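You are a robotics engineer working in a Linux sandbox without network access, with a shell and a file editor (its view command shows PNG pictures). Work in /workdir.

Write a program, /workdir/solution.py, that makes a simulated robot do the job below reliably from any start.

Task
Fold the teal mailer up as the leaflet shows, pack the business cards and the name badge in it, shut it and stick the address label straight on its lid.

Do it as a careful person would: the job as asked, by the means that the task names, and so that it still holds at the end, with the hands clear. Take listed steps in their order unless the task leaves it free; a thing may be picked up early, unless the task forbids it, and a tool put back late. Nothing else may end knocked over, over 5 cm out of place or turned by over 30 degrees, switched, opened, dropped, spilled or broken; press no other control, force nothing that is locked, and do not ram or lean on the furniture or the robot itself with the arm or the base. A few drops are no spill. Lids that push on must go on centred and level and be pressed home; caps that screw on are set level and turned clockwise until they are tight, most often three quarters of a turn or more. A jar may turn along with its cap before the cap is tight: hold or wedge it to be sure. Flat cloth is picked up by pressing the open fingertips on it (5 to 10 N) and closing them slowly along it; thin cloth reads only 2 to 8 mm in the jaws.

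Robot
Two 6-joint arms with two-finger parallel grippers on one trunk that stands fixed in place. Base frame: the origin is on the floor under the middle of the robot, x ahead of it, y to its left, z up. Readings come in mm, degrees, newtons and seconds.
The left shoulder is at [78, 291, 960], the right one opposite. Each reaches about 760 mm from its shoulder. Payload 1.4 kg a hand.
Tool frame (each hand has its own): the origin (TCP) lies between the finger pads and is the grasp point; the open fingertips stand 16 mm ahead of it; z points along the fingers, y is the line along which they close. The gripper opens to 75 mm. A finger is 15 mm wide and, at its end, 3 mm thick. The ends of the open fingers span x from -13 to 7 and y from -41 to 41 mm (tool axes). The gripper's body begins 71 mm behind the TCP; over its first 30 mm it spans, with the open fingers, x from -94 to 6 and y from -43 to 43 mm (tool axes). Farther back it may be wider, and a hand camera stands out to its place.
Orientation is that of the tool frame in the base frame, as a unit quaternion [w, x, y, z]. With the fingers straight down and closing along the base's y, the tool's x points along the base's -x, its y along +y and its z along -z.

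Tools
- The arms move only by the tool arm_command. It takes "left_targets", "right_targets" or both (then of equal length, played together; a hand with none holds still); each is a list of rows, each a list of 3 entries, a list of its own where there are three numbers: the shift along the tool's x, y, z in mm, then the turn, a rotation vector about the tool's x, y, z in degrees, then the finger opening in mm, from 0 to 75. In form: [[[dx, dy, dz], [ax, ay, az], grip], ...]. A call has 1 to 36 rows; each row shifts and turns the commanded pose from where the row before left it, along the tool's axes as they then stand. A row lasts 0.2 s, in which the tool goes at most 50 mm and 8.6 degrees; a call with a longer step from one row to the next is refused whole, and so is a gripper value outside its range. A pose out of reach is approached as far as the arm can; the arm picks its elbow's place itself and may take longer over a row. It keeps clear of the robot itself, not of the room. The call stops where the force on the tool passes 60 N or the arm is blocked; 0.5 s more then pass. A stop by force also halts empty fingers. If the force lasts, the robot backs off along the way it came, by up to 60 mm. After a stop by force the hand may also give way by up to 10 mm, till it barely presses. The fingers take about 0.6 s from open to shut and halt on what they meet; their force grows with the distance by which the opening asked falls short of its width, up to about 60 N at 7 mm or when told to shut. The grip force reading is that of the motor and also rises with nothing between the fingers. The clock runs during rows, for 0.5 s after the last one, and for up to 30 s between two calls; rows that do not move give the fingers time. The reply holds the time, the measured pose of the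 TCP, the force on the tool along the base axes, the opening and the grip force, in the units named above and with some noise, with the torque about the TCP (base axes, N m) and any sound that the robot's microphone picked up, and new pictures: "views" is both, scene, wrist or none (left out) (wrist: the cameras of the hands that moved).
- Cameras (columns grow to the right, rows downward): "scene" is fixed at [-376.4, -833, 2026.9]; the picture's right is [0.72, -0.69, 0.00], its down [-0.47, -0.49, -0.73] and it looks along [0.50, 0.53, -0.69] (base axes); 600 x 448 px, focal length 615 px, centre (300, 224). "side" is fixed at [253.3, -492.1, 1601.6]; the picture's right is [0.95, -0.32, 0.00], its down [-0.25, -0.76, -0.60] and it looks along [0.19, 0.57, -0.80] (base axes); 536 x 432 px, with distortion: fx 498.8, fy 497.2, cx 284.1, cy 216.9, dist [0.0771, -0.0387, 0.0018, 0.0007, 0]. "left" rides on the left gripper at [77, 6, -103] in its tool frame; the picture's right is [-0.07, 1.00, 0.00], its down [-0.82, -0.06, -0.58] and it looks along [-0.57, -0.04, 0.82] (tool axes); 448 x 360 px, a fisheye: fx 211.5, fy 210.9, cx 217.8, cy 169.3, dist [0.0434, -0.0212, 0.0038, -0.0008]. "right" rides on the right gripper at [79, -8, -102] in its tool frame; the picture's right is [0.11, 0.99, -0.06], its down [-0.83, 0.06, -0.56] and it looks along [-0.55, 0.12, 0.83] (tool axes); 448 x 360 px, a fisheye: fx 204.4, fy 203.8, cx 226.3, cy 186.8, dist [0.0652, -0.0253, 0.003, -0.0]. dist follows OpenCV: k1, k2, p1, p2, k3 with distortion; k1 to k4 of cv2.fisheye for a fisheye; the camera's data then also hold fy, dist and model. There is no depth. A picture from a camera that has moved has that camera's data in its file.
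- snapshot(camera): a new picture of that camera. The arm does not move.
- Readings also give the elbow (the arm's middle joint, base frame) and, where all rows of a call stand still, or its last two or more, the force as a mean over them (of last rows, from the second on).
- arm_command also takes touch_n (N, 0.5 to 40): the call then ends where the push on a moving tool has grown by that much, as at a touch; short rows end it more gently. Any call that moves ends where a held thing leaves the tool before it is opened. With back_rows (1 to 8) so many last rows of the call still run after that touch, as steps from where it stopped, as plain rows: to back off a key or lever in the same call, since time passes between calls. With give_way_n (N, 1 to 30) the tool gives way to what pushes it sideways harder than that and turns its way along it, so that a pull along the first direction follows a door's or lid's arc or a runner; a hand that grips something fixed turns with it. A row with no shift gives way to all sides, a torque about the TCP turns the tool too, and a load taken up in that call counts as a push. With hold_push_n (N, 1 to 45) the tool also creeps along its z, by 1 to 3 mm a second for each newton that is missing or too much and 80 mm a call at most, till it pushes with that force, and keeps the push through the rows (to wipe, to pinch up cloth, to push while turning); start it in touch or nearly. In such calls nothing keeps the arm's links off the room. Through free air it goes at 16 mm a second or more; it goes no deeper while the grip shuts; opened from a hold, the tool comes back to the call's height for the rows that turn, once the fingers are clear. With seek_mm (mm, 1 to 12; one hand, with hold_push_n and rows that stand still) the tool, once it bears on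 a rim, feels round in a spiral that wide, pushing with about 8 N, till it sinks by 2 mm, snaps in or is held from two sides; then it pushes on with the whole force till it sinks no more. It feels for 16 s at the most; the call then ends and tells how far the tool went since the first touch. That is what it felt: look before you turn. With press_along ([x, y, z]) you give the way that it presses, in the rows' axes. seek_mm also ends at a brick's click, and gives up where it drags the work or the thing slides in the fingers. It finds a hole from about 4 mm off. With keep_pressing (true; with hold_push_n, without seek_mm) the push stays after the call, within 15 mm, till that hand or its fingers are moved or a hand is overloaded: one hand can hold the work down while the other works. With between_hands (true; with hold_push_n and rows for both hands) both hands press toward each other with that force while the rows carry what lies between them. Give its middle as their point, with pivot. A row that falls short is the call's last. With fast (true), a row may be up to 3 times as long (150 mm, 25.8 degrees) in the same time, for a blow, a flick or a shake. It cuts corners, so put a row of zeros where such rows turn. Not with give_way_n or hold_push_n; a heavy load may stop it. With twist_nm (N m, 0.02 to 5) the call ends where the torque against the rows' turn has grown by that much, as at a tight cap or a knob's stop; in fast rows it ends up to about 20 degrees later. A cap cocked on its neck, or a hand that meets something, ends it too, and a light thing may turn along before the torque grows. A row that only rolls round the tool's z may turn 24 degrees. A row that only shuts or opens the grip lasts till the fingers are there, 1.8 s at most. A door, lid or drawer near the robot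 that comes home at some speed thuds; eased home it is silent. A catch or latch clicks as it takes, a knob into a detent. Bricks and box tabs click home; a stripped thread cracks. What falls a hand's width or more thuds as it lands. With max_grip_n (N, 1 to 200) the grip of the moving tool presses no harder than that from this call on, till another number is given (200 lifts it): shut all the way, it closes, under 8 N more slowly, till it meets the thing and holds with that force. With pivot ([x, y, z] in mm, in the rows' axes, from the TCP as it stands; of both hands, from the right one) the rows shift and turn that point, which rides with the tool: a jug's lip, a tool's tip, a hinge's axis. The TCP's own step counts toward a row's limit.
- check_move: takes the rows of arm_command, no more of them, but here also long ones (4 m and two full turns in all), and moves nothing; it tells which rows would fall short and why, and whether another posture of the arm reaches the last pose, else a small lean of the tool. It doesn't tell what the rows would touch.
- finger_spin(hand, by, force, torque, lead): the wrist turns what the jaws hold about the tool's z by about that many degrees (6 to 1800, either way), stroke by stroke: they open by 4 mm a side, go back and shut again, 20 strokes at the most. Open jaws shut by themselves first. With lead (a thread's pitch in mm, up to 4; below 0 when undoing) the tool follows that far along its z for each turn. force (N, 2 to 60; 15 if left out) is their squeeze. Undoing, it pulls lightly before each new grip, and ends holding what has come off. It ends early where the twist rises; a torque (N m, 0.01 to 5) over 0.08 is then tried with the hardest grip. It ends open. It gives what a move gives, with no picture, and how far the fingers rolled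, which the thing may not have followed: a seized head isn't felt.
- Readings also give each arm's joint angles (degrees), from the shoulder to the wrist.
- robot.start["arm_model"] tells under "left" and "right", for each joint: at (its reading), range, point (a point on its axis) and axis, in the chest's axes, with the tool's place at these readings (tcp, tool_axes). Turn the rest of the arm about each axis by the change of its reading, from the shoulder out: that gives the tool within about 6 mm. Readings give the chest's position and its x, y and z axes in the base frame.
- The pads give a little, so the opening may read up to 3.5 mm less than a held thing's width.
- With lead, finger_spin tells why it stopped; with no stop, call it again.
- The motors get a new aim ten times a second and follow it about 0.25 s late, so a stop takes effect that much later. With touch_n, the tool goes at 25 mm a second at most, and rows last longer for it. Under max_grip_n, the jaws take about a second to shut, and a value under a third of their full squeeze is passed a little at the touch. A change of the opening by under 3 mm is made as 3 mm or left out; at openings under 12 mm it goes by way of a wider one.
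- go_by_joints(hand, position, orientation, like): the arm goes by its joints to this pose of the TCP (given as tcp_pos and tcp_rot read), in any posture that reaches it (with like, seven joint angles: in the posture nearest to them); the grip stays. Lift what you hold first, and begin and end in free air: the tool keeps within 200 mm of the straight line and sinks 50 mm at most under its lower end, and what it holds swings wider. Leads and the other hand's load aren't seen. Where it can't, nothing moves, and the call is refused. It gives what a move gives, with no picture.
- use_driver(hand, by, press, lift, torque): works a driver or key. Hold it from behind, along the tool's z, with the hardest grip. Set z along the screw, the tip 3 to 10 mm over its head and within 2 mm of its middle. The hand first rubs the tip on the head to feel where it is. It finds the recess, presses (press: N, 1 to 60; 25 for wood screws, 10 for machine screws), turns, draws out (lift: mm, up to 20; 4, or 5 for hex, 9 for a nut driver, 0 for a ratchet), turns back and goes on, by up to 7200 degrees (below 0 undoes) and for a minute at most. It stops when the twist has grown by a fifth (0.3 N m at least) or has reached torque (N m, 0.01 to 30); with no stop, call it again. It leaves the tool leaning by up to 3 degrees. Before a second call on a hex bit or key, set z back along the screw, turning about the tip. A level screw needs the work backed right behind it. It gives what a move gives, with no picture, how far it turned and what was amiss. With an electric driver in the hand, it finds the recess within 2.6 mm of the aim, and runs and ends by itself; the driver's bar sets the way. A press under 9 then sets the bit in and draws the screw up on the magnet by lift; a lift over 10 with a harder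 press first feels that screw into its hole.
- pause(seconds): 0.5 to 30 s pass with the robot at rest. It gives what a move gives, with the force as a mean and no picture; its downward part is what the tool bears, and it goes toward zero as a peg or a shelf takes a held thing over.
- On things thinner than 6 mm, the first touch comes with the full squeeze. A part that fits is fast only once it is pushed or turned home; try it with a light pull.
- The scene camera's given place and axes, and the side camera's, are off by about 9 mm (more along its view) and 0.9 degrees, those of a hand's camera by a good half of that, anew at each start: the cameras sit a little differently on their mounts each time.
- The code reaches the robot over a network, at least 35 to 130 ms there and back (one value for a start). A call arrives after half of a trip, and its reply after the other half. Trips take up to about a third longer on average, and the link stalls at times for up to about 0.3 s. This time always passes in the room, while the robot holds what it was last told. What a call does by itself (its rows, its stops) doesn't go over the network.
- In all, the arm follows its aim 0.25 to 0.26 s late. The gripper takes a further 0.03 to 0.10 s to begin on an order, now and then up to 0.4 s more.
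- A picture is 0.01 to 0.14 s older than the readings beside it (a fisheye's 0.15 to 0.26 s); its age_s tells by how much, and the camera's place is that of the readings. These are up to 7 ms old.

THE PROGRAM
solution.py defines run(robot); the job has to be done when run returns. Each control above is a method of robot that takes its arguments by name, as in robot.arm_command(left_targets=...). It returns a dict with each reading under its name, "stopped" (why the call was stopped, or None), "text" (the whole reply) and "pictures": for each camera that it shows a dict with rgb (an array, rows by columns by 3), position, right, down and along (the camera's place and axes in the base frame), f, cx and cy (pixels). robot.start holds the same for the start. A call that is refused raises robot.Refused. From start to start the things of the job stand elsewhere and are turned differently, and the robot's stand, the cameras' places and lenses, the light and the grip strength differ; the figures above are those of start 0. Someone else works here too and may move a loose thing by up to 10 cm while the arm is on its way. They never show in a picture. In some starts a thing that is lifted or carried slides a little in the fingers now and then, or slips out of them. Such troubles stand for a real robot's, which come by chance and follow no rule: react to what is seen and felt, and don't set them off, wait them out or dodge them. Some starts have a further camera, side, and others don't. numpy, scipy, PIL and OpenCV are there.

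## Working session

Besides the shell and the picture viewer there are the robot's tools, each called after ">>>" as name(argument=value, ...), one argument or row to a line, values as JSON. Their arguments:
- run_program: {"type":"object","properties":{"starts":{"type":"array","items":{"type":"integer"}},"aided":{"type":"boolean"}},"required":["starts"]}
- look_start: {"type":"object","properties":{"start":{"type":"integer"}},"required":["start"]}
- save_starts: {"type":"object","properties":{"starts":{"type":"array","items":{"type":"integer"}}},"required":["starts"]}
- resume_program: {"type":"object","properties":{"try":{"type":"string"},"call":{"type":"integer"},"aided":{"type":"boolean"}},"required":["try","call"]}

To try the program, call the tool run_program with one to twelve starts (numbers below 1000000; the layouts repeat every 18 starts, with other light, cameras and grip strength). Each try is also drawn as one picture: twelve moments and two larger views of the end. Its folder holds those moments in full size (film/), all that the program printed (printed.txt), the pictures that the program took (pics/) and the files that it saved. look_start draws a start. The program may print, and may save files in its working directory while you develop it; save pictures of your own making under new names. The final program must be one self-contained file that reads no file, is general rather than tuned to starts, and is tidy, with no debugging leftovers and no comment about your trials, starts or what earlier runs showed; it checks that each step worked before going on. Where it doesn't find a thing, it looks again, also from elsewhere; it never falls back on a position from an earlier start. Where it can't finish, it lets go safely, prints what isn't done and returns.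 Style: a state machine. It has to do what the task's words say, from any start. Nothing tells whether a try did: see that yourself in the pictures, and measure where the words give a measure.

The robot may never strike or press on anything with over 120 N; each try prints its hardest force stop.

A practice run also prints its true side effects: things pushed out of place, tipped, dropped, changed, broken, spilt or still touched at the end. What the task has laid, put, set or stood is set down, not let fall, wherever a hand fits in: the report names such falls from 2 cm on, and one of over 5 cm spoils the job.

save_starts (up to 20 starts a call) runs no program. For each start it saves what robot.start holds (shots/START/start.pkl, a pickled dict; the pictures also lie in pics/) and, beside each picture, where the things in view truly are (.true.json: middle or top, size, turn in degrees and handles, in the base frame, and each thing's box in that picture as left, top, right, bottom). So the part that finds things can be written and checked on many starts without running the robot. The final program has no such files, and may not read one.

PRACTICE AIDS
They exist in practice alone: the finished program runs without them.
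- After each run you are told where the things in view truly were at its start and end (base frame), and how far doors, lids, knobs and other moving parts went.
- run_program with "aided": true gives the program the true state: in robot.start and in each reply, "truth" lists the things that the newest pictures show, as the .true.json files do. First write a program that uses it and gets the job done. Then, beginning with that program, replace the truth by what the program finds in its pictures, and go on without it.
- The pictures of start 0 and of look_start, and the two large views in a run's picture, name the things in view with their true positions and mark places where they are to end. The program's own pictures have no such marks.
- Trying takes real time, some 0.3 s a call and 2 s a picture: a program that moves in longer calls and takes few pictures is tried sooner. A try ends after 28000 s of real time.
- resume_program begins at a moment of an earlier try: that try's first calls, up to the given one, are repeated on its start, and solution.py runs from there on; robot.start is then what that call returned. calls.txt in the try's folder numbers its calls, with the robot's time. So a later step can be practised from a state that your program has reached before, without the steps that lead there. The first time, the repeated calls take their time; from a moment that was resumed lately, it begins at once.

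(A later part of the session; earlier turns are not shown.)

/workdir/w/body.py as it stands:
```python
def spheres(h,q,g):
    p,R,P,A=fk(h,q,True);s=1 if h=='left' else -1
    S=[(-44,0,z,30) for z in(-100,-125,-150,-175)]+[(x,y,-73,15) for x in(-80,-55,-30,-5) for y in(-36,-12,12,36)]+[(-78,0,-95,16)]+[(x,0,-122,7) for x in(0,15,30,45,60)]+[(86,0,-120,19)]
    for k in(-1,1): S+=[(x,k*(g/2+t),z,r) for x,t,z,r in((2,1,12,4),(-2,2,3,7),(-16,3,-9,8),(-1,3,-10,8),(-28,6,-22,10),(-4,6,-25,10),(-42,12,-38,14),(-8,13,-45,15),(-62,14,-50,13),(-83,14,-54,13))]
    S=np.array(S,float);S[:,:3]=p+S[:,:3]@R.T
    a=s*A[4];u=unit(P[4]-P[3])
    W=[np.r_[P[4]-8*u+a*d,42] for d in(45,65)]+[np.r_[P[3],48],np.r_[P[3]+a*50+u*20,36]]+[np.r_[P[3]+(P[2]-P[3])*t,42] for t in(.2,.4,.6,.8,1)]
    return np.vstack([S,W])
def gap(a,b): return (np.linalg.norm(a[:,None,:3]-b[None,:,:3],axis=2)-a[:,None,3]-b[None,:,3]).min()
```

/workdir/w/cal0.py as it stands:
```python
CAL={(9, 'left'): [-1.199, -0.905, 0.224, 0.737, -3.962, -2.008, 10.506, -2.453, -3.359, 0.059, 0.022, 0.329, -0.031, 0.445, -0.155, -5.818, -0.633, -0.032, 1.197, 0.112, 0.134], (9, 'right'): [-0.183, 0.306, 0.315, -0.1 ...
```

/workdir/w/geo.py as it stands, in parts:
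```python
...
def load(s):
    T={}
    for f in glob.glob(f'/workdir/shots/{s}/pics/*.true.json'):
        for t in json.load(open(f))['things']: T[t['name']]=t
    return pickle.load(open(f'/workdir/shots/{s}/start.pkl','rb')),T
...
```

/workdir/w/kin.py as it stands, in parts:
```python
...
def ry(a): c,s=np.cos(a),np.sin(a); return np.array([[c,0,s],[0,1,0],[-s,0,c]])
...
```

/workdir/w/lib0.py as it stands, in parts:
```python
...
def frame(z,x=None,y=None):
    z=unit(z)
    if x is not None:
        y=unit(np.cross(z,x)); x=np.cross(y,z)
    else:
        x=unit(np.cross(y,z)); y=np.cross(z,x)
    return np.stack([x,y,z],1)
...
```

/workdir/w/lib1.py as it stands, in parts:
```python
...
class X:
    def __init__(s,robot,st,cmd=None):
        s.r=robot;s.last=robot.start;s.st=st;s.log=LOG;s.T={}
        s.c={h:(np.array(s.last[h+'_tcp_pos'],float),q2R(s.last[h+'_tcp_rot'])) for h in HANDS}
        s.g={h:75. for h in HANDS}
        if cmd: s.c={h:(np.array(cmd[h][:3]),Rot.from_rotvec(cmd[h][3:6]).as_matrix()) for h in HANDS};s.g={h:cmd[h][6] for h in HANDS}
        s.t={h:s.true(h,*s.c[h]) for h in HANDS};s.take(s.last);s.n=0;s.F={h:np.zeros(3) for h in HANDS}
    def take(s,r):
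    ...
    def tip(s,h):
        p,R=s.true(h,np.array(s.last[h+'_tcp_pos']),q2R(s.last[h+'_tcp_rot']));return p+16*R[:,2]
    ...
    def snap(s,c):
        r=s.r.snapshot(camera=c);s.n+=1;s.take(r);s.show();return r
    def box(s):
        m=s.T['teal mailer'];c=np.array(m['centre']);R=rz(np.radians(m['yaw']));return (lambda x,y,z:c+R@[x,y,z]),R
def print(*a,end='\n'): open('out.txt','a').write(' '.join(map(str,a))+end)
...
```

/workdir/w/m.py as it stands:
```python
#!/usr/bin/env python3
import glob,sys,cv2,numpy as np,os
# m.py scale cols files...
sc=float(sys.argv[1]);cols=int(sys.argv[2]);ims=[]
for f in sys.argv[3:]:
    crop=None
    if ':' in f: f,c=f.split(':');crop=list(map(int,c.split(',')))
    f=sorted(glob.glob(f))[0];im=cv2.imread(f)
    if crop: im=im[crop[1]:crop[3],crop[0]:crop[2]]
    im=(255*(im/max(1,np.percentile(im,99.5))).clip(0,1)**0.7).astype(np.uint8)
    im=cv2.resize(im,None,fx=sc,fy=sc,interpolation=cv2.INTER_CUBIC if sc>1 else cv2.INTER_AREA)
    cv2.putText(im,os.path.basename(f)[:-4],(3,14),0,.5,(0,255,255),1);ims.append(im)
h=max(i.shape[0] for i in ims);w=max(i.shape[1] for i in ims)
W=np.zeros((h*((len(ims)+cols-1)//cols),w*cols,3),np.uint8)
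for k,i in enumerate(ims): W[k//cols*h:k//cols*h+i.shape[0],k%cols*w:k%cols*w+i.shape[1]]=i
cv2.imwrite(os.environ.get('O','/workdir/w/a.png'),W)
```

>>> run_program(
  starts=[12],
  aided=true,
)

```text
start 12: the program ran to its end; ended at 32 s after 16 calls; force stops 0; side effects: none; picture: runs/016_start12/film.png
truly, at the start (base frame, mm): teal mailer middle [423.0, -19.0, 758.0], turned -85.0 degrees; business cards middle [555.0, -256.0, 767.0], turned -146.0 degrees; teal mailer inside top [427.0, -19.0, 759.0], turned -85.0 degrees; name badge middle [410.0, -282.0, 765.0], turned 55.0 degrees; address label middle [616.0, 239.0, 833.0], turned -124.0 degrees; name slat middle [331.0, -508.0, 774.0], turned -96.0 degrees; name slat middle [369.0, -512.0, 774.0], turned -96.0 degrees; teal mailer left front ear middle [331.0, 96.0, 758.0], turned to -0.0 degrees (shut 90.0, open 0.0); name slat middle [407.0, -516.0, 774.0], turned -96.0 degrees; teal mailer front wall middle [340.0, -26.0, 758.0], turned to 0.0 degrees (shut 90.0, open 0.0); slat holder middle [426.0, -518.0, 764.0], turned -96.0 degrees; name slat middle [445.0, -520.0, 774.0], turned -96.0 degrees; teal mailer left outer wall middle [412.0, 111.0, 758.0], turned to 0.0 degrees (shut 90.0, open 0.0); teal mailer left wall top middle [409.0, 142.0, 758.0], turned to 0.0 degrees (shut 90.0, open 0.0); teal mailer left inner wall middle [407.0, 172.0, 758.0], turned to 0.0 degrees (shut 90.0, open 0.0); name slat middle [483.0, -525.0, 774.0], turned -96.0 degrees
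truly, at the end (base frame, mm): teal mailer middle [401.0, -19.0, 758.0], turned -84.0 degrees; business cards middle [555.0, -256.0, 767.0], turned -146.0 degrees; teal mailer inside top [405.0, -18.0, 759.0], turned -84.0 degrees; name badge middle [410.0, -283.0, 765.0], turned 55.0 degrees; address label middle [616.0, 239.0, 833.0], turned -124.0 degrees; teal mailer front wall middle [320.0, -28.0, 769.0], turned to 23.0 degrees (shut 90.0, open 0.0); teal mailer left front ear middle [307.0, 94.0, 769.0], turned to -0.0 degrees (shut 90.0, open 0.0); teal mailer left outer wall middle [386.0, 111.0, 758.0], turned to 0.1 degrees (shut 90.0, open 0.0); teal mailer left wall top middle [382.0, 142.0, 758.0], turned to -0.1 degrees (shut 90.0, open 0.0); teal mailer right inner wall middle [422.0, -209.0, 758.0], turned to -0.0 degrees (shut 90.0, open 0.0); teal mailer right front ear middle [335.0, -149.0, 769.0], turned to -0.0 degrees (shut 90.0, open 0.0); teal mailer left inner wall middle [379.0, 172.0, 758.0], turned to -0.1 degrees (shut 90.0, open 0.0); teal mailer right wall top middle [419.0, -179.0, 758.0], turned to -0.0 degrees (shut 90.0, open 0.0); teal mailer back wall middle [484.0, -9.0, 758.0], turned to -0.0 degrees (shut 90.0, open 0.0); teal mailer left back ear middle [469.0, 113.0, 758.0], turned to 0.0 degrees (shut 90.0, open 0.0); teal mailer right outer wall middle [415.0, -148.0, 758.0], turned to 0.0 degrees (shut 90.0, open 0.0)
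truly, parts that move: teal mailer left front ear turns from 90 (shut) to 0 (open) degrees: -0 at the start, -0 to -0 on the way, -0 at the end; teal mailer front wall turns from 90 (shut) to 0 (open) degrees: 0 at the start, 0 to 46.9 on the way, 23 at the end; teal mailer left outer wall turns from 90 (shut) to 0 (open) degrees: 0 at the start, 0 to 0.2 on the way, 0.1 at the end; teal mailer left wall top turns from 90 (shut) to 0 (open) degrees: 0 at the start, -0.1 to 0 on the way, -0.1 at the end; teal mailer left inner wall turns from 90 (shut) to 0 (open) degrees: 0 at the start, -0.1 to 0 on the way, -0.1 at the end; teal mailer right front ear turns from 90 (shut) to 0 (open) degrees: -0 at the start, -0 to -0 on the way, -0 at the end; teal mailer right inner wall turns from 90 (shut) to 0 (open) degrees: 0 at the start, 0 to 0 on the way, -0 at the end; teal mailer right wall top turns from 90 (shut) to 0 (open) degrees: 0 at the start, 0 to 0 on the way, -0 at the end
```

```bash
cd /workdir; tail -n +5 runs/016*/out.txt
```

```text
#5  l tip[424.7 165.8 804.6] e[-2.1 -1.2 -3.4] F[ 2.8 -0.8 -1. ] w0.0 r tip[ 457.8 -202.8  802.9] e[-1.3 -1.2 -5.1] F[0.3 0.3 0.1] w0.0  M 380 -22 758 -84 0 
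#6  r tip[ 401.1 -279.1  898.7] e[ 1.1  0.9 -1.3] F[ 1.4 -0.4  0.2] w0.0 
#7  l tip[283.3  17.7 801.5] e[-2.5 -0.7  0.1] F[-1.1  0.4 -0.6] w59.8 
#8  l tip[294.4  19.1 750.4] e[-2.1 -0.4  0.3] F[-0.2  1.5  0.6] w54.8  M 380 -22 758 -84 0 
#9  l tip[291.3  17.  749.6] e[-0.8 -2.   1.3] F[0.1 0.4 1. ] w39.8  M 383 -22 758 -85 0 
#10  l tip[288.1  17.3 751.2] e[-0.5 -1.4 -2.5] F[ 0.1 -1.   0.3] w29.8  M 383 -21 759 -85 0 fw=1
#11  l tip[290.5  19.1 760.9] e[ 3.1  0.5 -1.6] F[0.8 0.1 0. ] w20.4  M 389 -18 761 -84 2 bw=2 fw=7
#12  l tip[293.1  18.7 775.5] e[ 1.6 -0.3  0.8] F[ 0.2 -0.6 -0.5] w12.0  M 390 -18 762 -83 4 bw=4 fw=20
#13  l tip[304.2  18.5 787.4] e[ 0.5 -1.7  0.8] F[-0.8 -0.1  0.3] w4.1  M 391 -19 759 -83 1 bw=1 fw=47
#14  l tip[304.1  18.5 787.4] e[ 0.5 -1.7  0.8] F[ 0.1 -0.4  0.6] w4.1  M 391 -19 759 -83 1 bw=1 fw=47
   T [0.0, -0.13, 0.03]
#15  l tip[302.6  19.4 786. ] e[-1.1 -0.9 -0.6] F[-0.9  0.1 -0.5] w75.0  M 401 -19 758 -84 0 fw=23
#16  l tip[307.2  20.  778.9] e[-3.6 -1.8  8. ] F[-0.2  1.1  0.7] w75.0  left hand out of reach, approached as far as the arm can: row 4 (row 4: the arm would meet the robot's body; short by 5.0 mm and 6.0 degrees)
ABORT
```

```bash
cd /workdir/w; cat > mk.sh <<'E'
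cd /workdir/w; (cat lib0.py kin.py body.py cal0.py lib1.py; if [ -n "$1" ]; then echo "CMD=$(grep "^$2 " ../runs/$1*/cmds.txt | cut -d' ' -f2-);N0=$2"; else echo "CMD=None;N0=0"; fi; cat -) > ../solution.py
E
sed -i 's/def __init__(s,robot,st,cmd=None):/def __init__(s,robot,st):\n        cmd=CMD/; s/s.n=0;s.F/s.n=N0;s.F/' lib1.py
cat > pre2.txt <<'E'
def main(robot):
    b=X(robot,12);P,MR=b.box()
    go=lambda w,**k:b.go(left=w,**k)
    x=-50;D=28
    def pose(a,t,g,out=0,up=0):
        c,s=np.cos(np.radians(a)),np.sin(np.radians(a));z=np.array([0,np.sin(np.radians(t)),-np.cos(np.radians(t))]);n=np.array([0,-z[2],z[1]])
        return (P(*(np.array([x,-55-58*c-out,58*s+up])+D*z+n*g/2)),MR@frame(z,x=[-1,0,0]),g)
    go([pose(60,30,0)]*5,views='wrist')
    a0=60
    for a in(80,100,115,125,135):
        r=go([pose(k,90-k,0,0,-2) for k in np.linspace(a0,a,6)]+[pose(a,90-a,0,0,-2)]*2,v=8,views='both');print('   T',r['left_torque'])
        if a==115: robot.pause(seconds=20);r=robot.pause(seconds=1);b.n+=2;print('   T',r['left_torque'])
        go([pose(k,90-k,0) for k in np.linspace(a,a-25,4)]);go([(None,None,40)]*4,views='wrist');a0=max(b.T['teal mailer front wall']['now'],60)
        if a==100: robot.pause(seconds=30);b.n+=1;b.snap('left')
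        P,MR=b.box();p,R,_=pose(a0,90-a0,0);go([(p,R,40)]+[(p,R,0)]*4)
E
sh mk.sh 016 15 < pre2.txt
```

```text
(no output)
```

>>> resume_program(
  try="016_start12",
  call=15,
  aided=true,
)

```text
start 12: the program ran to its end; ended at 83 s after 12 calls; force stops 0; side effects: post box front is still touched; picture: runs/017_start12/film.png
truly, at the start (base frame, mm): teal mailer middle [423.0, -19.0, 758.0], turned -85.0 degrees; business cards middle [555.0, -256.0, 767.0], turned -146.0 degrees; teal mailer inside top [427.0, -19.0, 759.0], turned -85.0 degrees; name badge middle [410.0, -282.0, 765.0], turned 55.0 degrees; address label middle [616.0, 239.0, 833.0], turned -124.0 degrees; name slat middle [331.0, -508.0, 774.0], turned -96.0 degrees; name slat middle [369.0, -512.0, 774.0], turned -96.0 degrees; teal mailer left front ear middle [331.0, 96.0, 758.0], turned to -0.0 degrees (shut 90.0, open 0.0); name slat middle [407.0, -516.0, 774.0], turned -96.0 degrees; teal mailer front wall middle [340.0, -26.0, 758.0], turned to 0.0 degrees (shut 90.0, open 0.0); slat holder middle [426.0, -518.0, 764.0], turned -96.0 degrees; name slat middle [445.0, -520.0, 774.0], turned -96.0 degrees; teal mailer left outer wall middle [412.0, 111.0, 758.0], turned to 0.0 degrees (shut 90.0, open 0.0); teal mailer left wall top middle [409.0, 142.0, 758.0], turned to 0.0 degrees (shut 90.0, open 0.0); teal mailer left inner wall middle [407.0, 172.0, 758.0], turned to 0.0 degrees (shut 90.0, open 0.0); name slat middle [483.0, -525.0, 774.0], turned -96.0 degrees
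truly, at the end (base frame, mm): teal mailer middle [471.0, -14.0, 760.0], turned -89.0 degrees; business cards middle [555.0, -256.0, 767.0], turned -146.0 degrees; teal mailer inside top [475.0, -14.0, 761.0], turned -89.0 degrees; name badge middle [410.0, -283.0, 765.0], turned 55.0 degrees; address label middle [616.0, 239.0, 833.0], turned -124.0 degrees; teal mailer front wall middle [421.0, -14.0, 788.0], turned to 100.5 degrees (shut 90.0, open 0.0); teal mailer left front ear middle [419.0, 108.0, 785.0], turned to -0.0 degrees (shut 90.0, open 0.0); teal mailer left outer wall middle [469.0, 116.0, 758.0], turned to 0.9 degrees (shut 90.0, open 0.0); teal mailer left wall top middle [468.0, 147.0, 758.0], turned to -0.0 degrees (shut 90.0, open 0.0); teal mailer back wall middle [555.0, -12.0, 760.0], turned to -0.0 degrees (shut 90.0, open 0.0); teal mailer left back ear middle [551.0, 110.0, 758.0], turned to 0.8 degrees (shut 90.0, open 0.0); teal mailer left inner wall middle [467.0, 178.0, 758.0], turned to -0.0 degrees (shut 90.0, open 0.0); teal mailer right front ear middle [424.0, -137.0, 788.0], turned to -0.0 degrees (shut 90.0, open 0.0); teal mailer right inner wall middle [475.0, -206.0, 762.0], turned to -0.0 degrees (shut 90.0, open 0.0); teal mailer right outer wall middle [474.0, -144.0, 761.0], turned to 0.0 degrees (shut 90.0, open 0.0); teal mailer right wall top middle [475.0, -175.0, 762.0], turned to -0.0 degrees (shut 90.0, open 0.0)
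truly, parts that move: teal mailer left front ear turns from 90 (shut) to 0 (open) degrees: -0 at the start, -0 to -0 on the way, -0 at the end; teal mailer front wall turns from 90 (shut) to 0 (open) degrees: 0 at the start, 0 to 100.5 on the way, 100.5 at the end; teal mailer left outer wall turns from 90 (shut) to 0 (open) degrees: 0 at the start, 0 to 0.9 on the way, 0.9 at the end; teal mailer left wall top turns from 90 (shut) to 0 (open) degrees: 0 at the start, -0.1 to 0 on the way, -0 at the end; teal mailer left inner wall turns from 90 (shut) to 0 (open) degrees: 0 at the start, -0.1 to 0 on the way, -0 at the end; teal mailer right front ear turns from 90 (shut) to 0 (open) degrees: -0 at the start, -0 to -0 on the way, -0 at the end; teal mailer right inner wall turns from 90 (shut) to 0 (open) degrees: 0 at the start, 0 to 0 on the way, -0 at the end; teal mailer right wall top turns from 90 (shut) to 0 (open) degrees: 0 at the start, 0 to 0 on the way, -0 at the end
```

```bash
cd /workdir; cat runs/017*/out.txt; python3 w/m.py 2 3 $(for f in runs/017*/pics/*scene.png; do echo $f:150,130,460,420; done | tail -3)
```

```text
#16  l tip[324.6  25.  785.1] e[-1.5  1.6  1.1] F[-0.6  0.7  0.2] w0.0  M 426 -16 758 -86 0 fw=23
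#17  l tip[334.1  21.9 788.2] e[-1.8 -2.5  2.7] F[-0.1  0.6 -0.2] w0.0  M 426 -16 758 -86 0 fw=23
   T [0.02, -0.02, 0.0]
#18  l tip[322.1  21.6 780.9] e[-1.8 -1.5 -1.7] F[0.1 1.6 0.6] w0.0 
#19  l tip[322.   21.1 781.9] e[-2.  -2.1 -0.6] F[-0.2  0.7  0. ] w40.0  M 425 -16 758 -86 0 fw=20
#20  l tip[350.2  27.1 784.2] e[-1.5 -1.9  0.2] F[-0.5  1.3  0.2] w0.0 
#21  l tip[369.3  28.9 786.9] e[-2.5 -1.5  1.3] F[-1.5  0.9  0.4] w0.0  M 454 -13 758 -88 0 fw=21
   T [-0.01, 0.0, 0.0]
#22  l tip[357.3  28.9 784.4] e[-1.6 -0.6 -2.6] F[ 0.5 -1.3 -0.7] w0.0 
#23  l tip[357.2  29.9 784.2] e[-1.7  0.4 -2.8] F[ 1.4 -0.6 -0.2] w40.0  M 454 -13 758 -88 0 fw=21
 M 454 -13 758 -88 0 fw=21
#26  l tip[387.8  33.4 793.9] e[ 5.5 -1.1  9.9] F[-0.9 -0.1  5.8] w1.4 
#27  l tip[420.3  35.3 803. ] e[10.4 -0.2 19.8] F[-0.5  1.5  4.2] w1.2 MARGIN -20  left hand out of reach, approached as far as the arm can: row 11 (row 11: joint 4 at its end (1 is at the shoulder); short by 5.0 mm and 5.0 degrees) M 471 -14 760 -89 1 fw=100 lbe=1 low=1
ABORT
```

View /workdir/w/a.png

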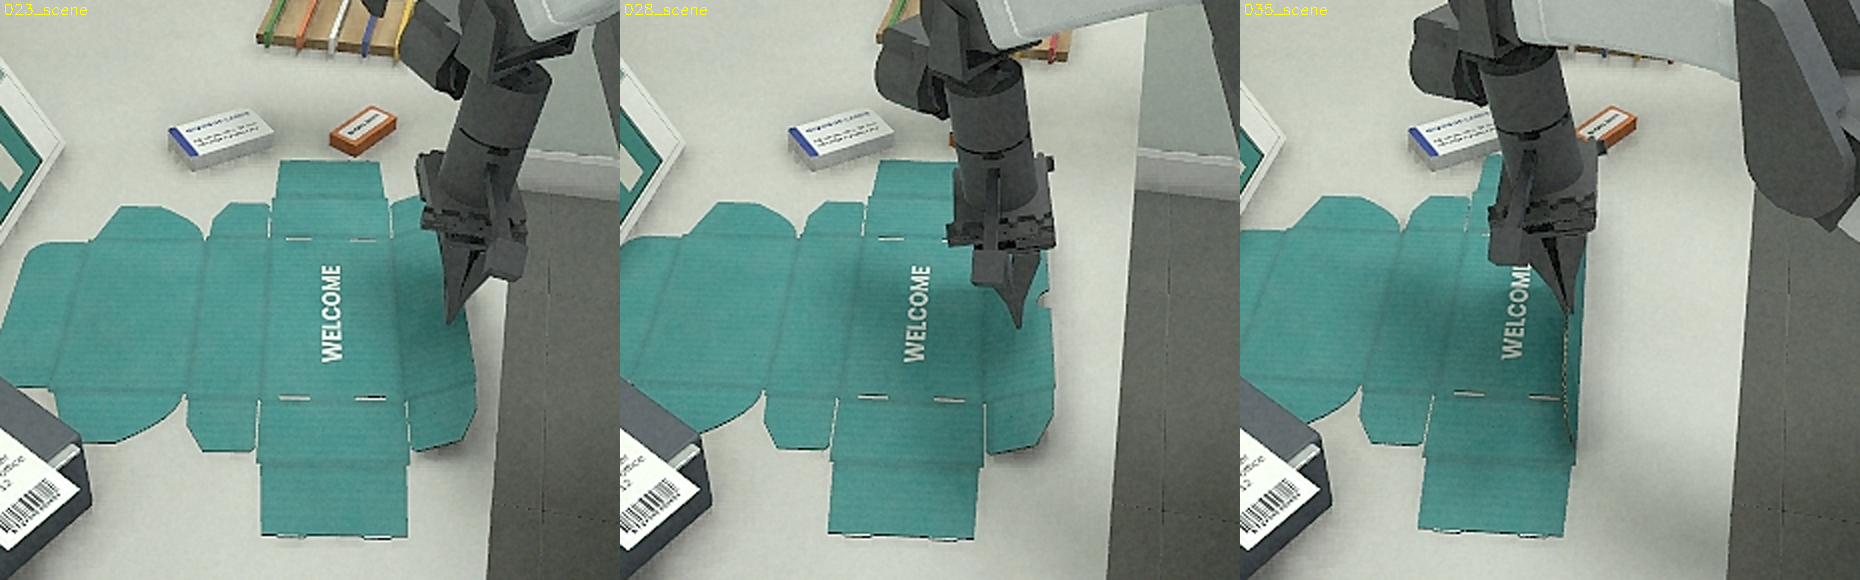

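```bash
cd /workdir/w; sed -i 's/P,MR=b.box()$/P0,MR=b.box();P=lambda x,y,z:P0(x-30,y-35,z)/; s/P,MR=b.box();p,R,_=pose(a0,90-a0,0);go(\[(p,R,40)\]+\[(p,R,0)\]\*4)/go([(None,None,0)]*4)/; s/a-25,4/a-33,4/; s/None,None,40/None,None,25/; s/for a in(80,100,115,125,135)/for a in(100,115,125,135)/;s/a0=max(b.T.*60)/a0=a-33/' pre2.txt; sh mk.sh 016 14 < pre2.txt
```

```text
(no output)
```

>>> resume_program(
  try="016_start12",
  call=14,
  aided=true,
)

```text
start 12: the program ran to its end; ended at 111 s after 18 calls; force stops 0; side effects: post box front is still touched; picture: runs/018_start12/film.png
truly, at the start (base frame, mm): teal mailer middle [423.0, -19.0, 758.0], turned -85.0 degrees; business cards middle [555.0, -256.0, 767.0], turned -146.0 degrees; teal mailer inside top [427.0, -19.0, 759.0], turned -85.0 degrees; name badge middle [410.0, -282.0, 765.0], turned 55.0 degrees; address label middle [616.0, 239.0, 833.0], turned -124.0 degrees; name slat middle [331.0, -508.0, 774.0], turned -96.0 degrees; name slat middle [369.0, -512.0, 774.0], turned -96.0 degrees; teal mailer left front ear middle [331.0, 96.0, 758.0], turned to -0.0 degrees (shut 90.0, open 0.0); name slat middle [407.0, -516.0, 774.0], turned -96.0 degrees; teal mailer front wall middle [340.0, -26.0, 758.0], turned to 0.0 degrees (shut 90.0, open 0.0); slat holder middle [426.0, -518.0, 764.0], turned -96.0 degrees; name slat middle [445.0, -520.0, 774.0], turned -96.0 degrees; teal mailer left outer wall middle [412.0, 111.0, 758.0], turned to 0.0 degrees (shut 90.0, open 0.0); teal mailer left wall top middle [409.0, 142.0, 758.0], turned to 0.0 degrees (shut 90.0, open 0.0); teal mailer left inner wall middle [407.0, 172.0, 758.0], turned to 0.0 degrees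 (shut 90.0, open 0.0); name slat middle [483.0, -525.0, 774.0], turned -96.0 degrees
truly, at the end (base frame, mm): teal mailer middle [348.0, 6.0, 758.0], turned -83.0 degrees; business cards middle [555.0, -256.0, 767.0], turned -146.0 degrees; teal mailer inside top [352.0, 7.0, 759.0], turned -83.0 degrees; name badge middle [410.0, -283.0, 765.0], turned 55.0 degrees; address label middle [616.0, 239.0, 833.0], turned -124.0 degrees; teal mailer front wall middle [311.0, 2.0, 781.0], turned to 127.9 degrees (shut 90.0, open 0.0); teal mailer left front ear middle [296.0, 123.0, 780.0], turned to -0.0 degrees (shut 90.0, open 0.0); teal mailer left outer wall middle [333.0, 135.0, 759.0], turned to 0.5 degrees (shut 90.0, open 0.0); teal mailer left wall top middle [330.0, 166.0, 759.0], turned to -0.0 degrees (shut 90.0, open 0.0); teal mailer back wall middle [432.0, 16.0, 758.0], turned to -0.0 degrees (shut 90.0, open 0.0); teal mailer left back ear middle [416.0, 137.0, 759.0], turned to 0.9 degrees (shut 90.0, open 0.0); teal mailer left inner wall middle [326.0, 197.0, 759.0], turned to -0.1 degrees (shut 90.0, open 0.0); teal mailer right front ear middle [324.0, -120.0, 780.0], turned to -0.0 degrees (shut 90.0, open 0.0); teal mailer right outer wall middle [363.0, -123.0, 759.0], turned to 0.0 degrees (shut 90.0, open 0.0); teal mailer right inner wall middle [370.0, -185.0, 759.0], turned to -0.0 degrees (shut 90.0, open 0.0); teal mailer lid middle [514.0, 25.0, 758.0], turned to 0.0 degrees (shut 90.0, open 0.0)
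truly, parts that move: teal mailer left front ear turns from 90 (shut) to 0 (open) degrees: -0 at the start, -0 to -0 on the way, -0 at the end; teal mailer front wall turns from 90 (shut) to 0 (open) degrees: 0 at the start, 0 to 127.9 on the way, 127.9 at the end; teal mailer left outer wall turns from 90 (shut) to 0 (open) degrees: 0 at the start, 0 to 0.8 on the way, 0.5 at the end; teal mailer left wall top turns from 90 (shut) to 0 (open) degrees: 0 at the start, -0.1 to 0 on the way, -0 at the end; teal mailer left inner wall turns from 90 (shut) to 0 (open) degrees: 0 at the start, -0.1 to 0 on the way, -0.1 at the end; teal mailer right front ear turns from 90 (shut) to 0 (open) degrees: -0 at the start, -0 to -0 on the way, -0 at the end; teal mailer right inner wall turns from 90 (shut) to 0 (open) degrees: 0 at the start, 0 to 0 on the way, -0 at the end; teal mailer right wall top turns from 90 (shut) to 0 (open) degrees: 0 at the start, 0 to 0 on the way, -0 at the end
```

```bash
cd /workdir; cat runs/018*/out.txt
```

```text
#15  l tip[282.7  43.3 786.8] e[ 5.7 -4.3  1.8] F[ 0.3 -0.6  0.7] w4.0  M 370 7 758 -83 0 fw=48
#16  l tip[305.6  47.7 797.7] e[ 8.5 -2.4 11.2] F[0.7 1.2 4.5] w3.9  M 370 7 758 -83 0 fw=86
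   T [0.03, -0.18, -0.03]
#17  l tip[286.8  44.3 791.6] e[ 6.5 -3.7  5. ] F[ 1.6 -1.2  0.7] w3.3 
#18  l tip[281.7  46.  788.8] e[ 1.4 -2.   2.2] F[ 0.2 -0.1 -0.1] w25.3  M 369 7 758 -83 0 fw=43
 M 369 7 758 -83 0 fw=43
#21  l tip[291.   47.4 797. ] e[10.7 -0.6 10.4] F[1.3 0.2 4.2] w1.3 
#22  l tip[324.   52.1 801.5] e[19.5  1.1 17.3] F[ 1.7 -0.4  5.3] w1.2  M 373 7 759 -84 0 fw=107 low=1
   T [0.32, -0.17, -0.17]
   T [0.29, -0.1, -0.11]
#25  l tip[294.7  48.4 802.5] e[ 6.9 -0.5 13.8] F[ 0.   1.1 11.4] w1.1 
#26  l tip[290.   47.8 793.2] e[ 2.2 -1.1  4.5] F[ 1.  -0.6 -0.1] w25.1  M 364 8 758 -83 0 fw=64 low=1
#27  l tip[294.8  45.7 795. ] e[ 7.  -3.2  6.3] F[ 0.7 -0.7  2.2] w1.5 
#28  l tip[309.9  51.7 788.8] e[0.9 0.2 7.3] F[-1.   0.5  1. ] w1.5  M 350 7 758 -83 0 fw=124 lbe=1 low=1
   T [0.03, -0.03, 0.0]
#29  l tip[290.6  51.1 794.7] e[-2.3  1.5  5.7] F[-1.5 -0.2  5.1] w1.5 
#30  l tip[291.3  48.7 791. ] e[-1.7 -0.9  2. ] F[-0.5  0.8 -0.7] w24.6  M 355 8 758 -83 0 fw=74 lbe=1 low=1
#31  l tip[294.9  47.9 792.7] e[ 1.9 -1.7  3.8] F[-0.2  0.6  1.5] w1.5 
#32  l tip[309.9  51.7 785.2] e[-3.1 -0.3  7. ] F[ 1.6 -0.4  1.5] w1.5 MARGIN -11  left hand out of reach, approached as far as the arm can: row 11 (row 11: joint 4 at its end (1 is at the shoulder); short by 4.0 mm and 4.0 degrees) M 348 6 758 -83 0 fw=128 lbe=1
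ABORT
```

```bash
cd /workdir/w; sh mk.sh 018 30 <<'E'
def main(robot):
    b=X(robot,12);P,MR=b.box()
    go=lambda w,**k:b.go(left=w,**k)
    def wait(t): robot.pause(seconds=t);b.n+=1
    x=-60;Rl=MR@frame([.4,0,-1],x=[-1,0,0])
    go([(b.tip('left')+[-10,0,50],None,25),(P(x,-90,75),Rl,0)])
    Rr=MR@frame([-.7,0,-1],x=[1,0,0])
    b.go(right=(P(40,45,90),Rr,50))
    b.go(right=[(P(40,45,2),Rr,50),(None,None,50,(0,0,-14))],v=10)
    def arc(a,r=42): return (P(x,-55-r*np.cos(np.radians(a))-3*np.sin(np.radians(a)),r*np.sin(np.radians(a))-1*np.cos(np.radians(a))),Rl,0)
    go(arc(55))
    for a,t in((135,0),(135,0),(135,30),(150,0),(150,30),(165,0),(178,0)):
        go([arc(k) for k in np.linspace(60,a,8)],v=10,views='both')
        if t: wait(t)
        go([arc(k) for k in np.linspace(a,55,8)],v=10,views='wrist');wait(30);b.snap('left')
    go([arc(55,80),arc(100,80),arc(150,70),arc(150)])
    for a in(80,60,45,30):
        go([arc(k) for k in np.linspace(150,a,8)],v=10,views='both')
        go([arc(k) for k in np.linspace(a,150,8)],v=10,views='wrist')
E
```

```text
(no output)
```

>>> resume_program(
  try="018_start12",
  call=30,
  aided=true,
)

```text
start 12: the program ran to its end; ended at 456 s after 43 calls; force stops 0; side effects: post box is still touched; post box back is still touched; picture: runs/019_start12/film.png
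truly, at the start (base frame, mm): teal mailer middle [423.0, -19.0, 758.0], turned -85.0 degrees; business cards middle [555.0, -256.0, 767.0], turned -146.0 degrees; teal mailer inside top [427.0, -19.0, 759.0], turned -85.0 degrees; name badge middle [410.0, -282.0, 765.0], turned 55.0 degrees; address label middle [616.0, 239.0, 833.0], turned -124.0 degrees; name slat middle [331.0, -508.0, 774.0], turned -96.0 degrees; name slat middle [369.0, -512.0, 774.0], turned -96.0 degrees; teal mailer left front ear middle [331.0, 96.0, 758.0], turned to -0.0 degrees (shut 90.0, open 0.0); name slat middle [407.0, -516.0, 774.0], turned -96.0 degrees; teal mailer front wall middle [340.0, -26.0, 758.0], turned to 0.0 degrees (shut 90.0, open 0.0); slat holder middle [426.0, -518.0, 764.0], turned -96.0 degrees; name slat middle [445.0, -520.0, 774.0], turned -96.0 degrees; teal mailer left outer wall middle [412.0, 111.0, 758.0], turned to 0.0 degrees (shut 90.0, open 0.0); teal mailer left wall top middle [409.0, 142.0, 758.0], turned to 0.0 degrees (shut 90.0, open 0.0); teal mailer left inner wall middle [407.0, 172.0, 758.0], turned to 0.0 degrees (shut 90.0, open 0.0); name slat middle [483.0, -525.0, 774.0], turned -96.0 degrees
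truly, at the end (base frame, mm): teal mailer middle [356.0, 8.0, 758.0], turned -83.0 degrees; business cards middle [555.0, -256.0, 767.0], turned -146.0 degrees; teal mailer inside top [360.0, 9.0, 759.0], turned -83.0 degrees; name badge middle [410.0, -283.0, 765.0], turned 55.0 degrees; address label middle [616.0, 239.0, 833.0], turned -124.0 degrees; teal mailer back wall middle [439.0, 19.0, 758.0], turned to -0.0 degrees (shut 90.0, open 0.0); teal mailer left front ear middle [270.0, 121.0, 780.0], turned to -6.3 degrees (shut 90.0, open 0.0); teal mailer left outer wall middle [340.0, 137.0, 758.0], turned to 0.1 degrees (shut 90.0, open 0.0); teal mailer right back ear middle [453.0, -103.0, 758.0], turned to 0.0 degrees (shut 90.0, open 0.0); teal mailer front wall middle [286.0, -1.0, 783.0], turned to 58.5 degrees (shut 90.0, open 0.0); teal mailer right outer wall middle [372.0, -121.0, 758.0], turned to 0.0 degrees (shut 90.0, open 0.0); teal mailer left wall top middle [336.0, 168.0, 758.0], turned to -0.0 degrees (shut 90.0, open 0.0); teal mailer right wall top middle [376.0, -152.0, 758.0], turned to -0.0 degrees (shut 90.0, open 0.0); teal mailer left back ear middle [422.0, 140.0, 759.0], turned to 0.9 degrees (shut 90.0, open 0.0); teal mailer right front ear middle [301.0, -122.0, 781.0], turned to -3.7 degrees (shut 90.0, open 0.0); teal mailer lid middle [521.0, 29.0, 758.0], turned to 0.0 degrees (shut 90.0, open 0.0)
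truly, parts that move: teal mailer left front ear turns from 90 (shut) to 0 (open) degrees: -0 at the start, -17.1 to -0 on the way, -6.3 at the end; teal mailer front wall turns from 90 (shut) to 0 (open) degrees: 0 at the start, 0 to 146.7 on the way, 58.5 at the end; teal mailer left outer wall turns from 90 (shut) to 0 (open) degrees: 0 at the start, 0 to 0.8 on the way, 0.1 at the end; teal mailer left wall top turns from 90 (shut) to 0 (open) degrees: 0 at the start, -0.1 to 0 on the way, -0 at the end; teal mailer left inner wall turns from 90 (shut) to 0 (open) degrees: 0 at the start, -0.1 to 0 on the way, -0.1 at the end; teal mailer right front ear turns from 90 (shut) to 0 (open) degrees: -0 at the start, -17.1 to -0 on the way, -3.7 at the end; teal mailer right inner wall turns from 90 (shut) to 0 (open) degrees: -0 at the start, -0 to -0 on the way, -0 at the end; teal mailer back wall turns from 90 (shut) to 0 (open) degrees: 0.1 at the start, -0.3 to 0.1 on the way, -0 at the end
```

```bash
cd /workdir; cat runs/019*/out.txt | sed 's/tip\[[^]]*\]//'
```

```text
#31  l  e[-1.9 -2.  -1.7] F[ 0.6 -1.1  0. ] w0.0 
#32  r  e[ 1.1 -1.4  0.3] F[ 0.8  0.5 -0.1] w49.7 
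#33  r  e[ 0.1 -4.8 -0.6] F[-0.1  0.6 13.2] w49.7 
#34  l  e[-0.2 -0.4  2.2] F[-0.3  0.4  1.6] w0.0 
#35  l  e[-8.9 -1.9  0.6] F[-2.3  0.2  0.7] w0.0  M 356 8 758 -83 0 fw=120 low=1
#36  l  e[-1.3 -0.5 -1.3] F[-0.7  1.6 -0.1] w0.0  M 356 8 758 -83 0 fw=68 low=1
 M 356 8 758 -83 0 fw=68 low=1
#39  l  e[-10.3  -2.1   1.4] F[-2.9 -0.2  1.1] w0.0  M 356 8 758 -83 0 fw=118 low=1
#40  l  e[-2.8 -0.9 -2. ] F[ 0.5  0.3 -0.7] w0.0  M 356 8 758 -83 0 fw=68 low=1
 M 356 8 758 -83 0 fw=68 low=1
#43  l  e[-10.4  -3.2   0.4] F[-3.4  0.   0.2] w0.0  M 356 8 758 -83 0 fw=118 low=1
#45  l  e[-2.  -3.4 -2.2] F[ 0.5 -0.5 -0.1] w0.0  M 356 8 758 -83 0 fw=68 low=1
 M 356 8 758 -83 0 fw=68
#48 gap8 l  e[-7.9 -2.6  2.2] F[-3.4 -0.4  2. ] w0.0  M 356 8 758 -83 0 fw=137 lbe=1
#49  l  e[-1.4 -0.9 -3.2] F[ 0.8 -0.9  0.1] w0.0  M 356 8 758 -83 0 fw=74 lfe=-1 rfe=-1
 M 356 8 758 -83 0 fw=74 lfe=-1 rfe=-1
#52 gap8 l  e[-7.1 -2.9  3. ] F[-2.4  1.1  2.7] w0.0  M 356 8 758 -83 0 fw=138 lbe=1 lfe=-1 rfe=-1
#54  l  e[-0.9  0.9 -1.9] F[ 0.8 -0.5 -0.6] w0.0  M 356 8 758 -83 0 fw=82 lfe=-1 rfe=-1
 M 356 8 758 -83 0 fw=82 lfe=-1 rfe=-1
#57 gap4 l  e[-10.   -4.3   9.5] F[-3.8  0.9  5.7] w0.0  M 356 8 758 -83 0 fw=142 lbe=1 lfe=-8 rfe=-8
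#58  l  e[-2.  -1.7 -2.2] F[ 1.9  0.2 -0.2] w0.0  M 356 8 758 -83 0 fw=84 lfe=-1 rfe=-1
 M 356 8 758 -83 0 fw=84 lfe=-1 rfe=-1
#61 gap2 l  e[-12.2  -6.1  14.7] F[-4.1  1.4 12. ] w0.0  M 356 8 758 -83 0 fw=147 lbe=1 lfe=-17 rfe=-17
#62  l  e[-2.  -1.1 -2.1] F[ 0.4  0.5 -0.8] w0.0  M 356 8 758 -83 0 fw=85 lfe=-6 rfe=-6
 M 356 8 758 -83 0 fw=85 lfe=-6 rfe=-6
#65 gap4 l  e[ 2.2 -1.4  0.6] F[ 0.3 -0.1  0.6] w0.0 
#66  l  e[ 1.1 -2.  -1.8] F[ 0.8 -0.9 -0.2] w0.0  M 356 8 758 -83 0 fw=70 lfe=-6 rfe=-6
#67 gap5 l  e[-2.7 -1.7 -1.2] F[-0.2  1.3  0.6] w0.0  M 356 8 758 -83 0 fw=70 lbe=1 lfe=-6 rfe=-6
#68  l  e[ 3.4 -2.6  0.3] F[ 1.2 -0.5  0.7] w0.0  M 356 8 758 -83 0 fw=55 lfe=-6 rfe=-5
#69 gap5 l  e[-1.8 -1.3 -0.2] F[-2.1  1.7  0.2] w0.0  M 356 8 758 -83 0 fw=68 lbe=1 lfe=-6 rfe=-5
#70  l  e[ 4.  -1.1 -0.6] F[0.6 0.4 1.7] w0.0  M 356 8 758 -83 0 fw=41 lfe=-6 rfe=-3
#71 gap5 l  e[-3.1 -0.9 -0.7] F[-0.8  0.5  0.4] w0.0  M 356 8 758 -83 0 fw=66 lbe=1 lfe=-6 rfe=-4
#72  l  e[ 6.  -3.2  2.9] F[1.1 0.2 0.9] w0.0  M 356 8 758 -83 0 fw=32 lfe=-6 rfe=-2
#73 gap4 l  e[-1.9 -2.1 -0.7] F[-1.2  0.9  0.6] w0.0  M 356 8 758 -83 0 fw=58 lbe=1 lfe=-6 rfe=-4
```

```bash
cd /workdir/w; python3 - <<'E'
from geo import *
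import collections
D=collections.defaultdict(set)
for s in range(18):
    for n,t in load(s)[1].items():
        if 'mailer' in n or 'label' in n: D[n].add((tuple(t.get('size',())),tuple(k for k in t if k not in('name','centre','size','yaw','tilt','box','z'))))
for n in D:
    if 'right' not in n: print(n,D[n])
T=load(12)[1]
for n in('teal mailer left front ear','teal mailer','address label'): print(T[n])
E
python3 m.py 2.4 2 '../runs/019*/pics/*7_scene.png:100,100,460,440' '../runs/003_start12/pics/000_side.png'; ls ../runs/019*/pics/*scene.png | tr '\n' ' '
```

```text
teal mailer {((201.0, 110.0, 2.0), ('foot_top_z',))}
teal mailer inside {((162.0, 84.0), ('top',))}
address label {((56.0, 78.0, 0.0), ('foot_top_z',))}
teal mailer left lid wing {((), ('handles', 'moves', 'axis', 'pivot', 'now', 'shut_open'))}
teal mailer tuck flap {((), ('handles', 'moves', 'axis', 'pivot', 'now', 'shut_open'))}
teal mailer lid {((), ('moves', 'axis', 'pivot', 'now', 'shut_open'))}
teal mailer left back ear {((), ('handles', 'moves', 'axis', 'pivot', 'now', 'shut_open'))}
teal mailer back wall {((), ('moves', 'axis', 'pivot', 'now', 'shut_open'))}
teal mailer left outer wall {((), ('moves', 'axis', 'pivot', 'now', 'shut_open'))}
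teal mailer left wall top {((), ('moves', 'axis', 'pivot', 'now', 'shut_open'))}
teal mailer left inner wall {((), ('handles', 'moves', 'axis', 'pivot', 'now', 'shut_open'))}
label feeder {((120.0, 118.0, 75.0), ('foot_top_z',))}
teal mailer left front ear {((), ('handles', 'moves', 'axis', 'pivot', 'now', 'shut_open'))}
teal mailer front wall {((), ('moves', 'axis', 'pivot', 'now', 'shut_open'))}
{'name': 'teal mailer left front ear', 'centre': [331.0, 96.0, 758.0], 'handles': [[333.0, 115.0, 758.0]], 'moves': 'turns', 'axis': [1.0, 0.09, 0.0], 'pivot': [331.0, 72.0, 758.0], 'now': -0.0, 'shut_open': [90.0, 0.0], 'box': [250, 137, 280, 165]}
{'name': 'teal mailer', 'centre': [423.0, -19.0, 758.0], 'size': [201.0, 110.0, 2.0], 'yaw': -85.0, 'tilt': 0, 'foot_top_z': [757.0, 759.0], 'box': [169, 165, 265, 219]}
{'name': 'address label', 'centre': [616.0, 239.0, 833.0], 'size': [56.0, 78.0, 0.0], 'yaw': -124.0, 'tilt': 0, 'foot_top_z': [832.0, 833.0]}
../runs/019_start12/pics/048_scene.png ../runs/019_start12/pics/053_scene.png ../runs/019_start12/pics/058_scene.png ../runs/019_start12/pics/065_scene.png ../runs/019_start12/pics/070_scene.png ../runs/019_start12/pics/077_scene.png ../runs/019_start12/pics/082_scene.png ../runs/019_start12/pics/088_scene.png ../runs/019_start12/pics/090_scene.png ../runs/019_start12/pics/092_scene.png ../runs/019_start12/pics/094_scene.png 
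```

```bash
cd /workdir/w; cat >> lib1.py <<'E'
sind=lambda a:np.sin(np.radians(a));cosd=lambda a:np.cos(np.radians(a));tand=lambda a:np.tan(np.radians(a))
class Y(X):
    def __init__(s,*a): X.__init__(s,*a);s.upd()
    def upd(s): s.P,s.MR=s.box()
    def O(s,z,x=None,y=None): return s.MR@frame(z,x=x,y=y)
    def W(s,p,R=None,g=None,F=(0,0,0)): return (None if p is None else s.P(*p),R,g,s.MR@F)
    def mv(s,h,*w,**k): return s.go(**{h:[s.W(*x) for x in w]},**k)
    def loc(s,h): return s.MR.T@(s.tip(h)-s.P(0,0,0))
    def wait(s,t): s.r.pause(seconds=t);s.n+=1
    def ang(s,n): return s.T['teal mailer '+n]['now']
    def hold(s,h,p,R,g=50,f=14,z=80):
        s.mv(h,((p[0],p[1],z),R,g));s.mv(h,((p[0],p[1],6),R,g),((p[0],p[1],1),R,g),(None,None,g,(0,0,-f)),v=15)
    def up(s,h,z=80,g=None,d=(0,0),**k):
        p=s.loc(h);s.mv(h,(p,None,g),((p[0]+d[0],p[1]+d[1],z),None,g),v=15,**k)
E
sh mk.sh 019 62 <<'E'
def main(robot):
    b=Y(robot,12);L,R='left','right'
    b.t[R]=(b.t[R][0],b.O([-.7,0,-1],[1,0,0]));b.up(R)
    Rl=b.O([0,tand(10),-1],[-1,0,0])
    b.mv(L,((-50,-85,80),Rl,40),((-50,-68,75),Rl,40))
    Rr=b.O([-sind(50),.1,-cosd(50)],[0,-1,0])
    b.mv(R,((125,250,60),Rr,0))
    b.mv(L,((-50,-60,28),Rl,40),*[(None,None,0)]*4,v=15)
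    b.mv(L,((-50,-60,70),b.MR@ry(np.radians(-10))@b.MR.T@Rl,0),v=10,views='both')
    b.mv(R,((125,250,5),Rr,0),((60,250,5),Rr,0),v=15,views='both')
    b.mv(L,((-50,-60,28),Rl,0),v=10,views='both')
    b.mv(L,*[(None,None,30)]*3,((-50,-68,80),Rl,30),v=15,views='both');b.upd()
    b.hold(L,(-50,0),b.O([.6,0,-1],[-1,0,0]))
    arc=lambda a,r=190:((60,55+r*cosd(a)+8*sind(a),r*sind(a)-20*max(cosd(a),0)),Rr,0)
    a0=8
    for a in(20,40,65,90):
        b.mv(R,*[arc(k) for k in np.linspace(a0,a,4)],v=15,views='both');a0=a
    b.mv(R,*[arc(k) for k in np.linspace(a0,30,4)],v=15,views='both')
E
```

```text
(no output)
```

>>> resume_program(
  try="019_start12",
  call=62,
  aided=true,
)

```text
start 12: the program crashed; ended at 400 s after 1 calls; force stops 0; side effects: post box is still touched; post box back is still touched; picture: runs/020_start12/film.png
truly, at the start (base frame, mm): teal mailer middle [423.0, -19.0, 758.0], turned -85.0 degrees; business cards middle [555.0, -256.0, 767.0], turned -146.0 degrees; teal mailer inside top [427.0, -19.0, 759.0], turned -85.0 degrees; name badge middle [410.0, -282.0, 765.0], turned 55.0 degrees; address label middle [616.0, 239.0, 833.0], turned -124.0 degrees; name slat middle [331.0, -508.0, 774.0], turned -96.0 degrees; name slat middle [369.0, -512.0, 774.0], turned -96.0 degrees; teal mailer left front ear middle [331.0, 96.0, 758.0], turned to -0.0 degrees (shut 90.0, open 0.0); name slat middle [407.0, -516.0, 774.0], turned -96.0 degrees; teal mailer front wall middle [340.0, -26.0, 758.0], turned to 0.0 degrees (shut 90.0, open 0.0); slat holder middle [426.0, -518.0, 764.0], turned -96.0 degrees; name slat middle [445.0, -520.0, 774.0], turned -96.0 degrees; teal mailer left outer wall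 middle [412.0, 111.0, 758.0], turned to 0.0 degrees (shut 90.0, open 0.0); teal mailer left wall top middle [409.0, 142.0, 758.0], turned to 0.0 degrees (shut 90.0, open 0.0); teal mailer left inner wall middle [407.0, 172.0, 758.0], turned to 0.0 degrees (shut 90.0, open 0.0); name slat middle [483.0, -525.0, 774.0], turned -96.0 degrees
truly, at the end (base frame, mm): teal mailer middle [356.0, 8.0, 758.0], turned -83.0 degrees; business cards middle [555.0, -256.0, 767.0], turned -146.0 degrees; teal mailer inside top [360.0, 9.0, 759.0], turned -83.0 degrees; name badge middle [410.0, -283.0, 765.0], turned 55.0 degrees; address label middle [616.0, 239.0, 833.0], turned -124.0 degrees; teal mailer left front ear middle [281.0, 122.0, 785.0], turned to -6.3 degrees (shut 90.0, open 0.0); teal mailer back wall middle [439.0, 19.0, 758.0], turned to -0.0 degrees (shut 90.0, open 0.0); teal mailer front wall middle [299.0, 1.0, 787.0], turned to 85.2 degrees (shut 90.0, open 0.0); teal mailer right back ear middle [453.0, -103.0, 758.0], turned to 0.0 degrees (shut 90.0, open 0.0); teal mailer right outer wall middle [372.0, -121.0, 758.0], turned to 0.0 degrees (shut 90.0, open 0.0); teal mailer left outer wall middle [340.0, 137.0, 758.0], turned to 0.1 degrees (shut 90.0, open 0.0); teal mailer right wall top middle [376.0, -152.0, 758.0], turned to -0.0 degrees (shut 90.0, open 0.0); teal mailer right front ear middle [312.0, -121.0, 785.0], turned to -6.3 degrees (shut 90.0, open 0.0); teal mailer lid middle [521.0, 29.0, 758.0], turned to 0.0 degrees (shut 90.0, open 0.0); teal mailer left wall top middle [336.0, 168.0, 758.0], turned to -0.0 degrees (shut 90.0, open 0.0); teal mailer right lid wing middle [537.0, -84.0, 758.0], turned to 0.0 degrees (shut 90.0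, open 0.0)
truly, parts that move: teal mailer left front ear turns from 90 (shut) to 0 (open) degrees: -0 at the start, -17.1 to -0 on the way, -6.3 at the end; teal mailer front wall turns from 90 (shut) to 0 (open) degrees: 0 at the start, 0 to 146.7 on the way, 85.2 at the end; teal mailer left outer wall turns from 90 (shut) to 0 (open) degrees: 0 at the start, 0 to 0.6 on the way, 0.1 at the end; teal mailer left wall top turns from 90 (shut) to 0 (open) degrees: 0 at the start, 0 to 0 on the way, -0 at the end; teal mailer left inner wall turns from 90 (shut) to 0 (open) degrees: 0 at the start, -0.1 to 0 on the way, -0.1 at the end; teal mailer back wall turns from 90 (shut) to 0 (open) degrees: -0.1 at the start, -0.1 to -0 on the way, -0 at the end; teal mailer left back ear turns from 90 (shut) to 0 (open) degrees: 1 at the start, 0.9 to 1 on the way, 0.9 at the end; teal mailer right front ear turns from 90 (shut) to 0 (open) degrees: -0 at the start, -17.1 to -0 on the way, -6.3 at the end
Traceback (most recent call last):
  File "solution.py", line 152, in run
    try: main(robot)
         ~~~~^^^^^^^
  File "solution.py", line 172, in main
    b.t[R]=(b.t[R][0],b.O([-.7,0,-1],[1,0,0]));b.up(R)
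                                               ~~~~^^^
  File "solution.py", line 168, in up
    p=s.loc(h);s.mv(h,(p,None,g),((p[0]+d[0],p[1]+d[1],z),None,g),v=15,**k)
               ~~~~^^^^^^^^^^^^^^^^^^^^^^^^^^^^^^^^^^^^^^^^^^^^^^^^^^^^^^^^
  File "solution.py", line 161, in mv
    def mv(s,h,*w,**k): return s.go(**{h:[s.W(*x) for x in w]},**k)
                               ~~~~^^^^^^^^^^^^^^^^^^^^^^^^^^^^^^^^
  File "solution.py", line 131, in go
    s.last=r=s.r.arm_command(views=views if i+36>=N else 'none',**{h+'_targets':rows[h][i:i+36] for h in W},**k);s.n+=1
             ~~~~~~~~~~~~~~~^^^^^^^^^^^^^^^^^^^^^^^^^^^^^^^^^^^^^^^^^^^^^^^^^^^^^^^^^^^^^^^^^^^^^^^^^^^^^^^^^^^^
Refused: row 1 steps farther than a row can; nothing moved
```

```bash
cd /workdir; cat > w/v.sh <<'E'
# v.sh run cam scale cols crop [sed range]
cd /workdir; python3 w/m.py $3 $4 $(for f in $(ls runs/$1*/pics/*_$2.png | sed -n "${6:-p}"); do echo $f${5:+:$5}; done)
E
cat runs/020*/out.txt | sed 's/tip\[[^]]*\]//'; sh w/v.sh 020 scene 1.1 4 60,60,460,430 '2p;4p;7p;8p'
```

```text
cat: 'runs/020*/out.txt': No such file or directory
ls: cannot access 'runs/020*/pics/*_scene.png': No such file or directory
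Traceback (most recent call last):
  File "/workdir/w/m.py", line 13, in <module>
    h=max(i.shape[0] for i in ims);w=max(i.shape[1] for i in ims)
ValueError: max() iterable argument is empty
```

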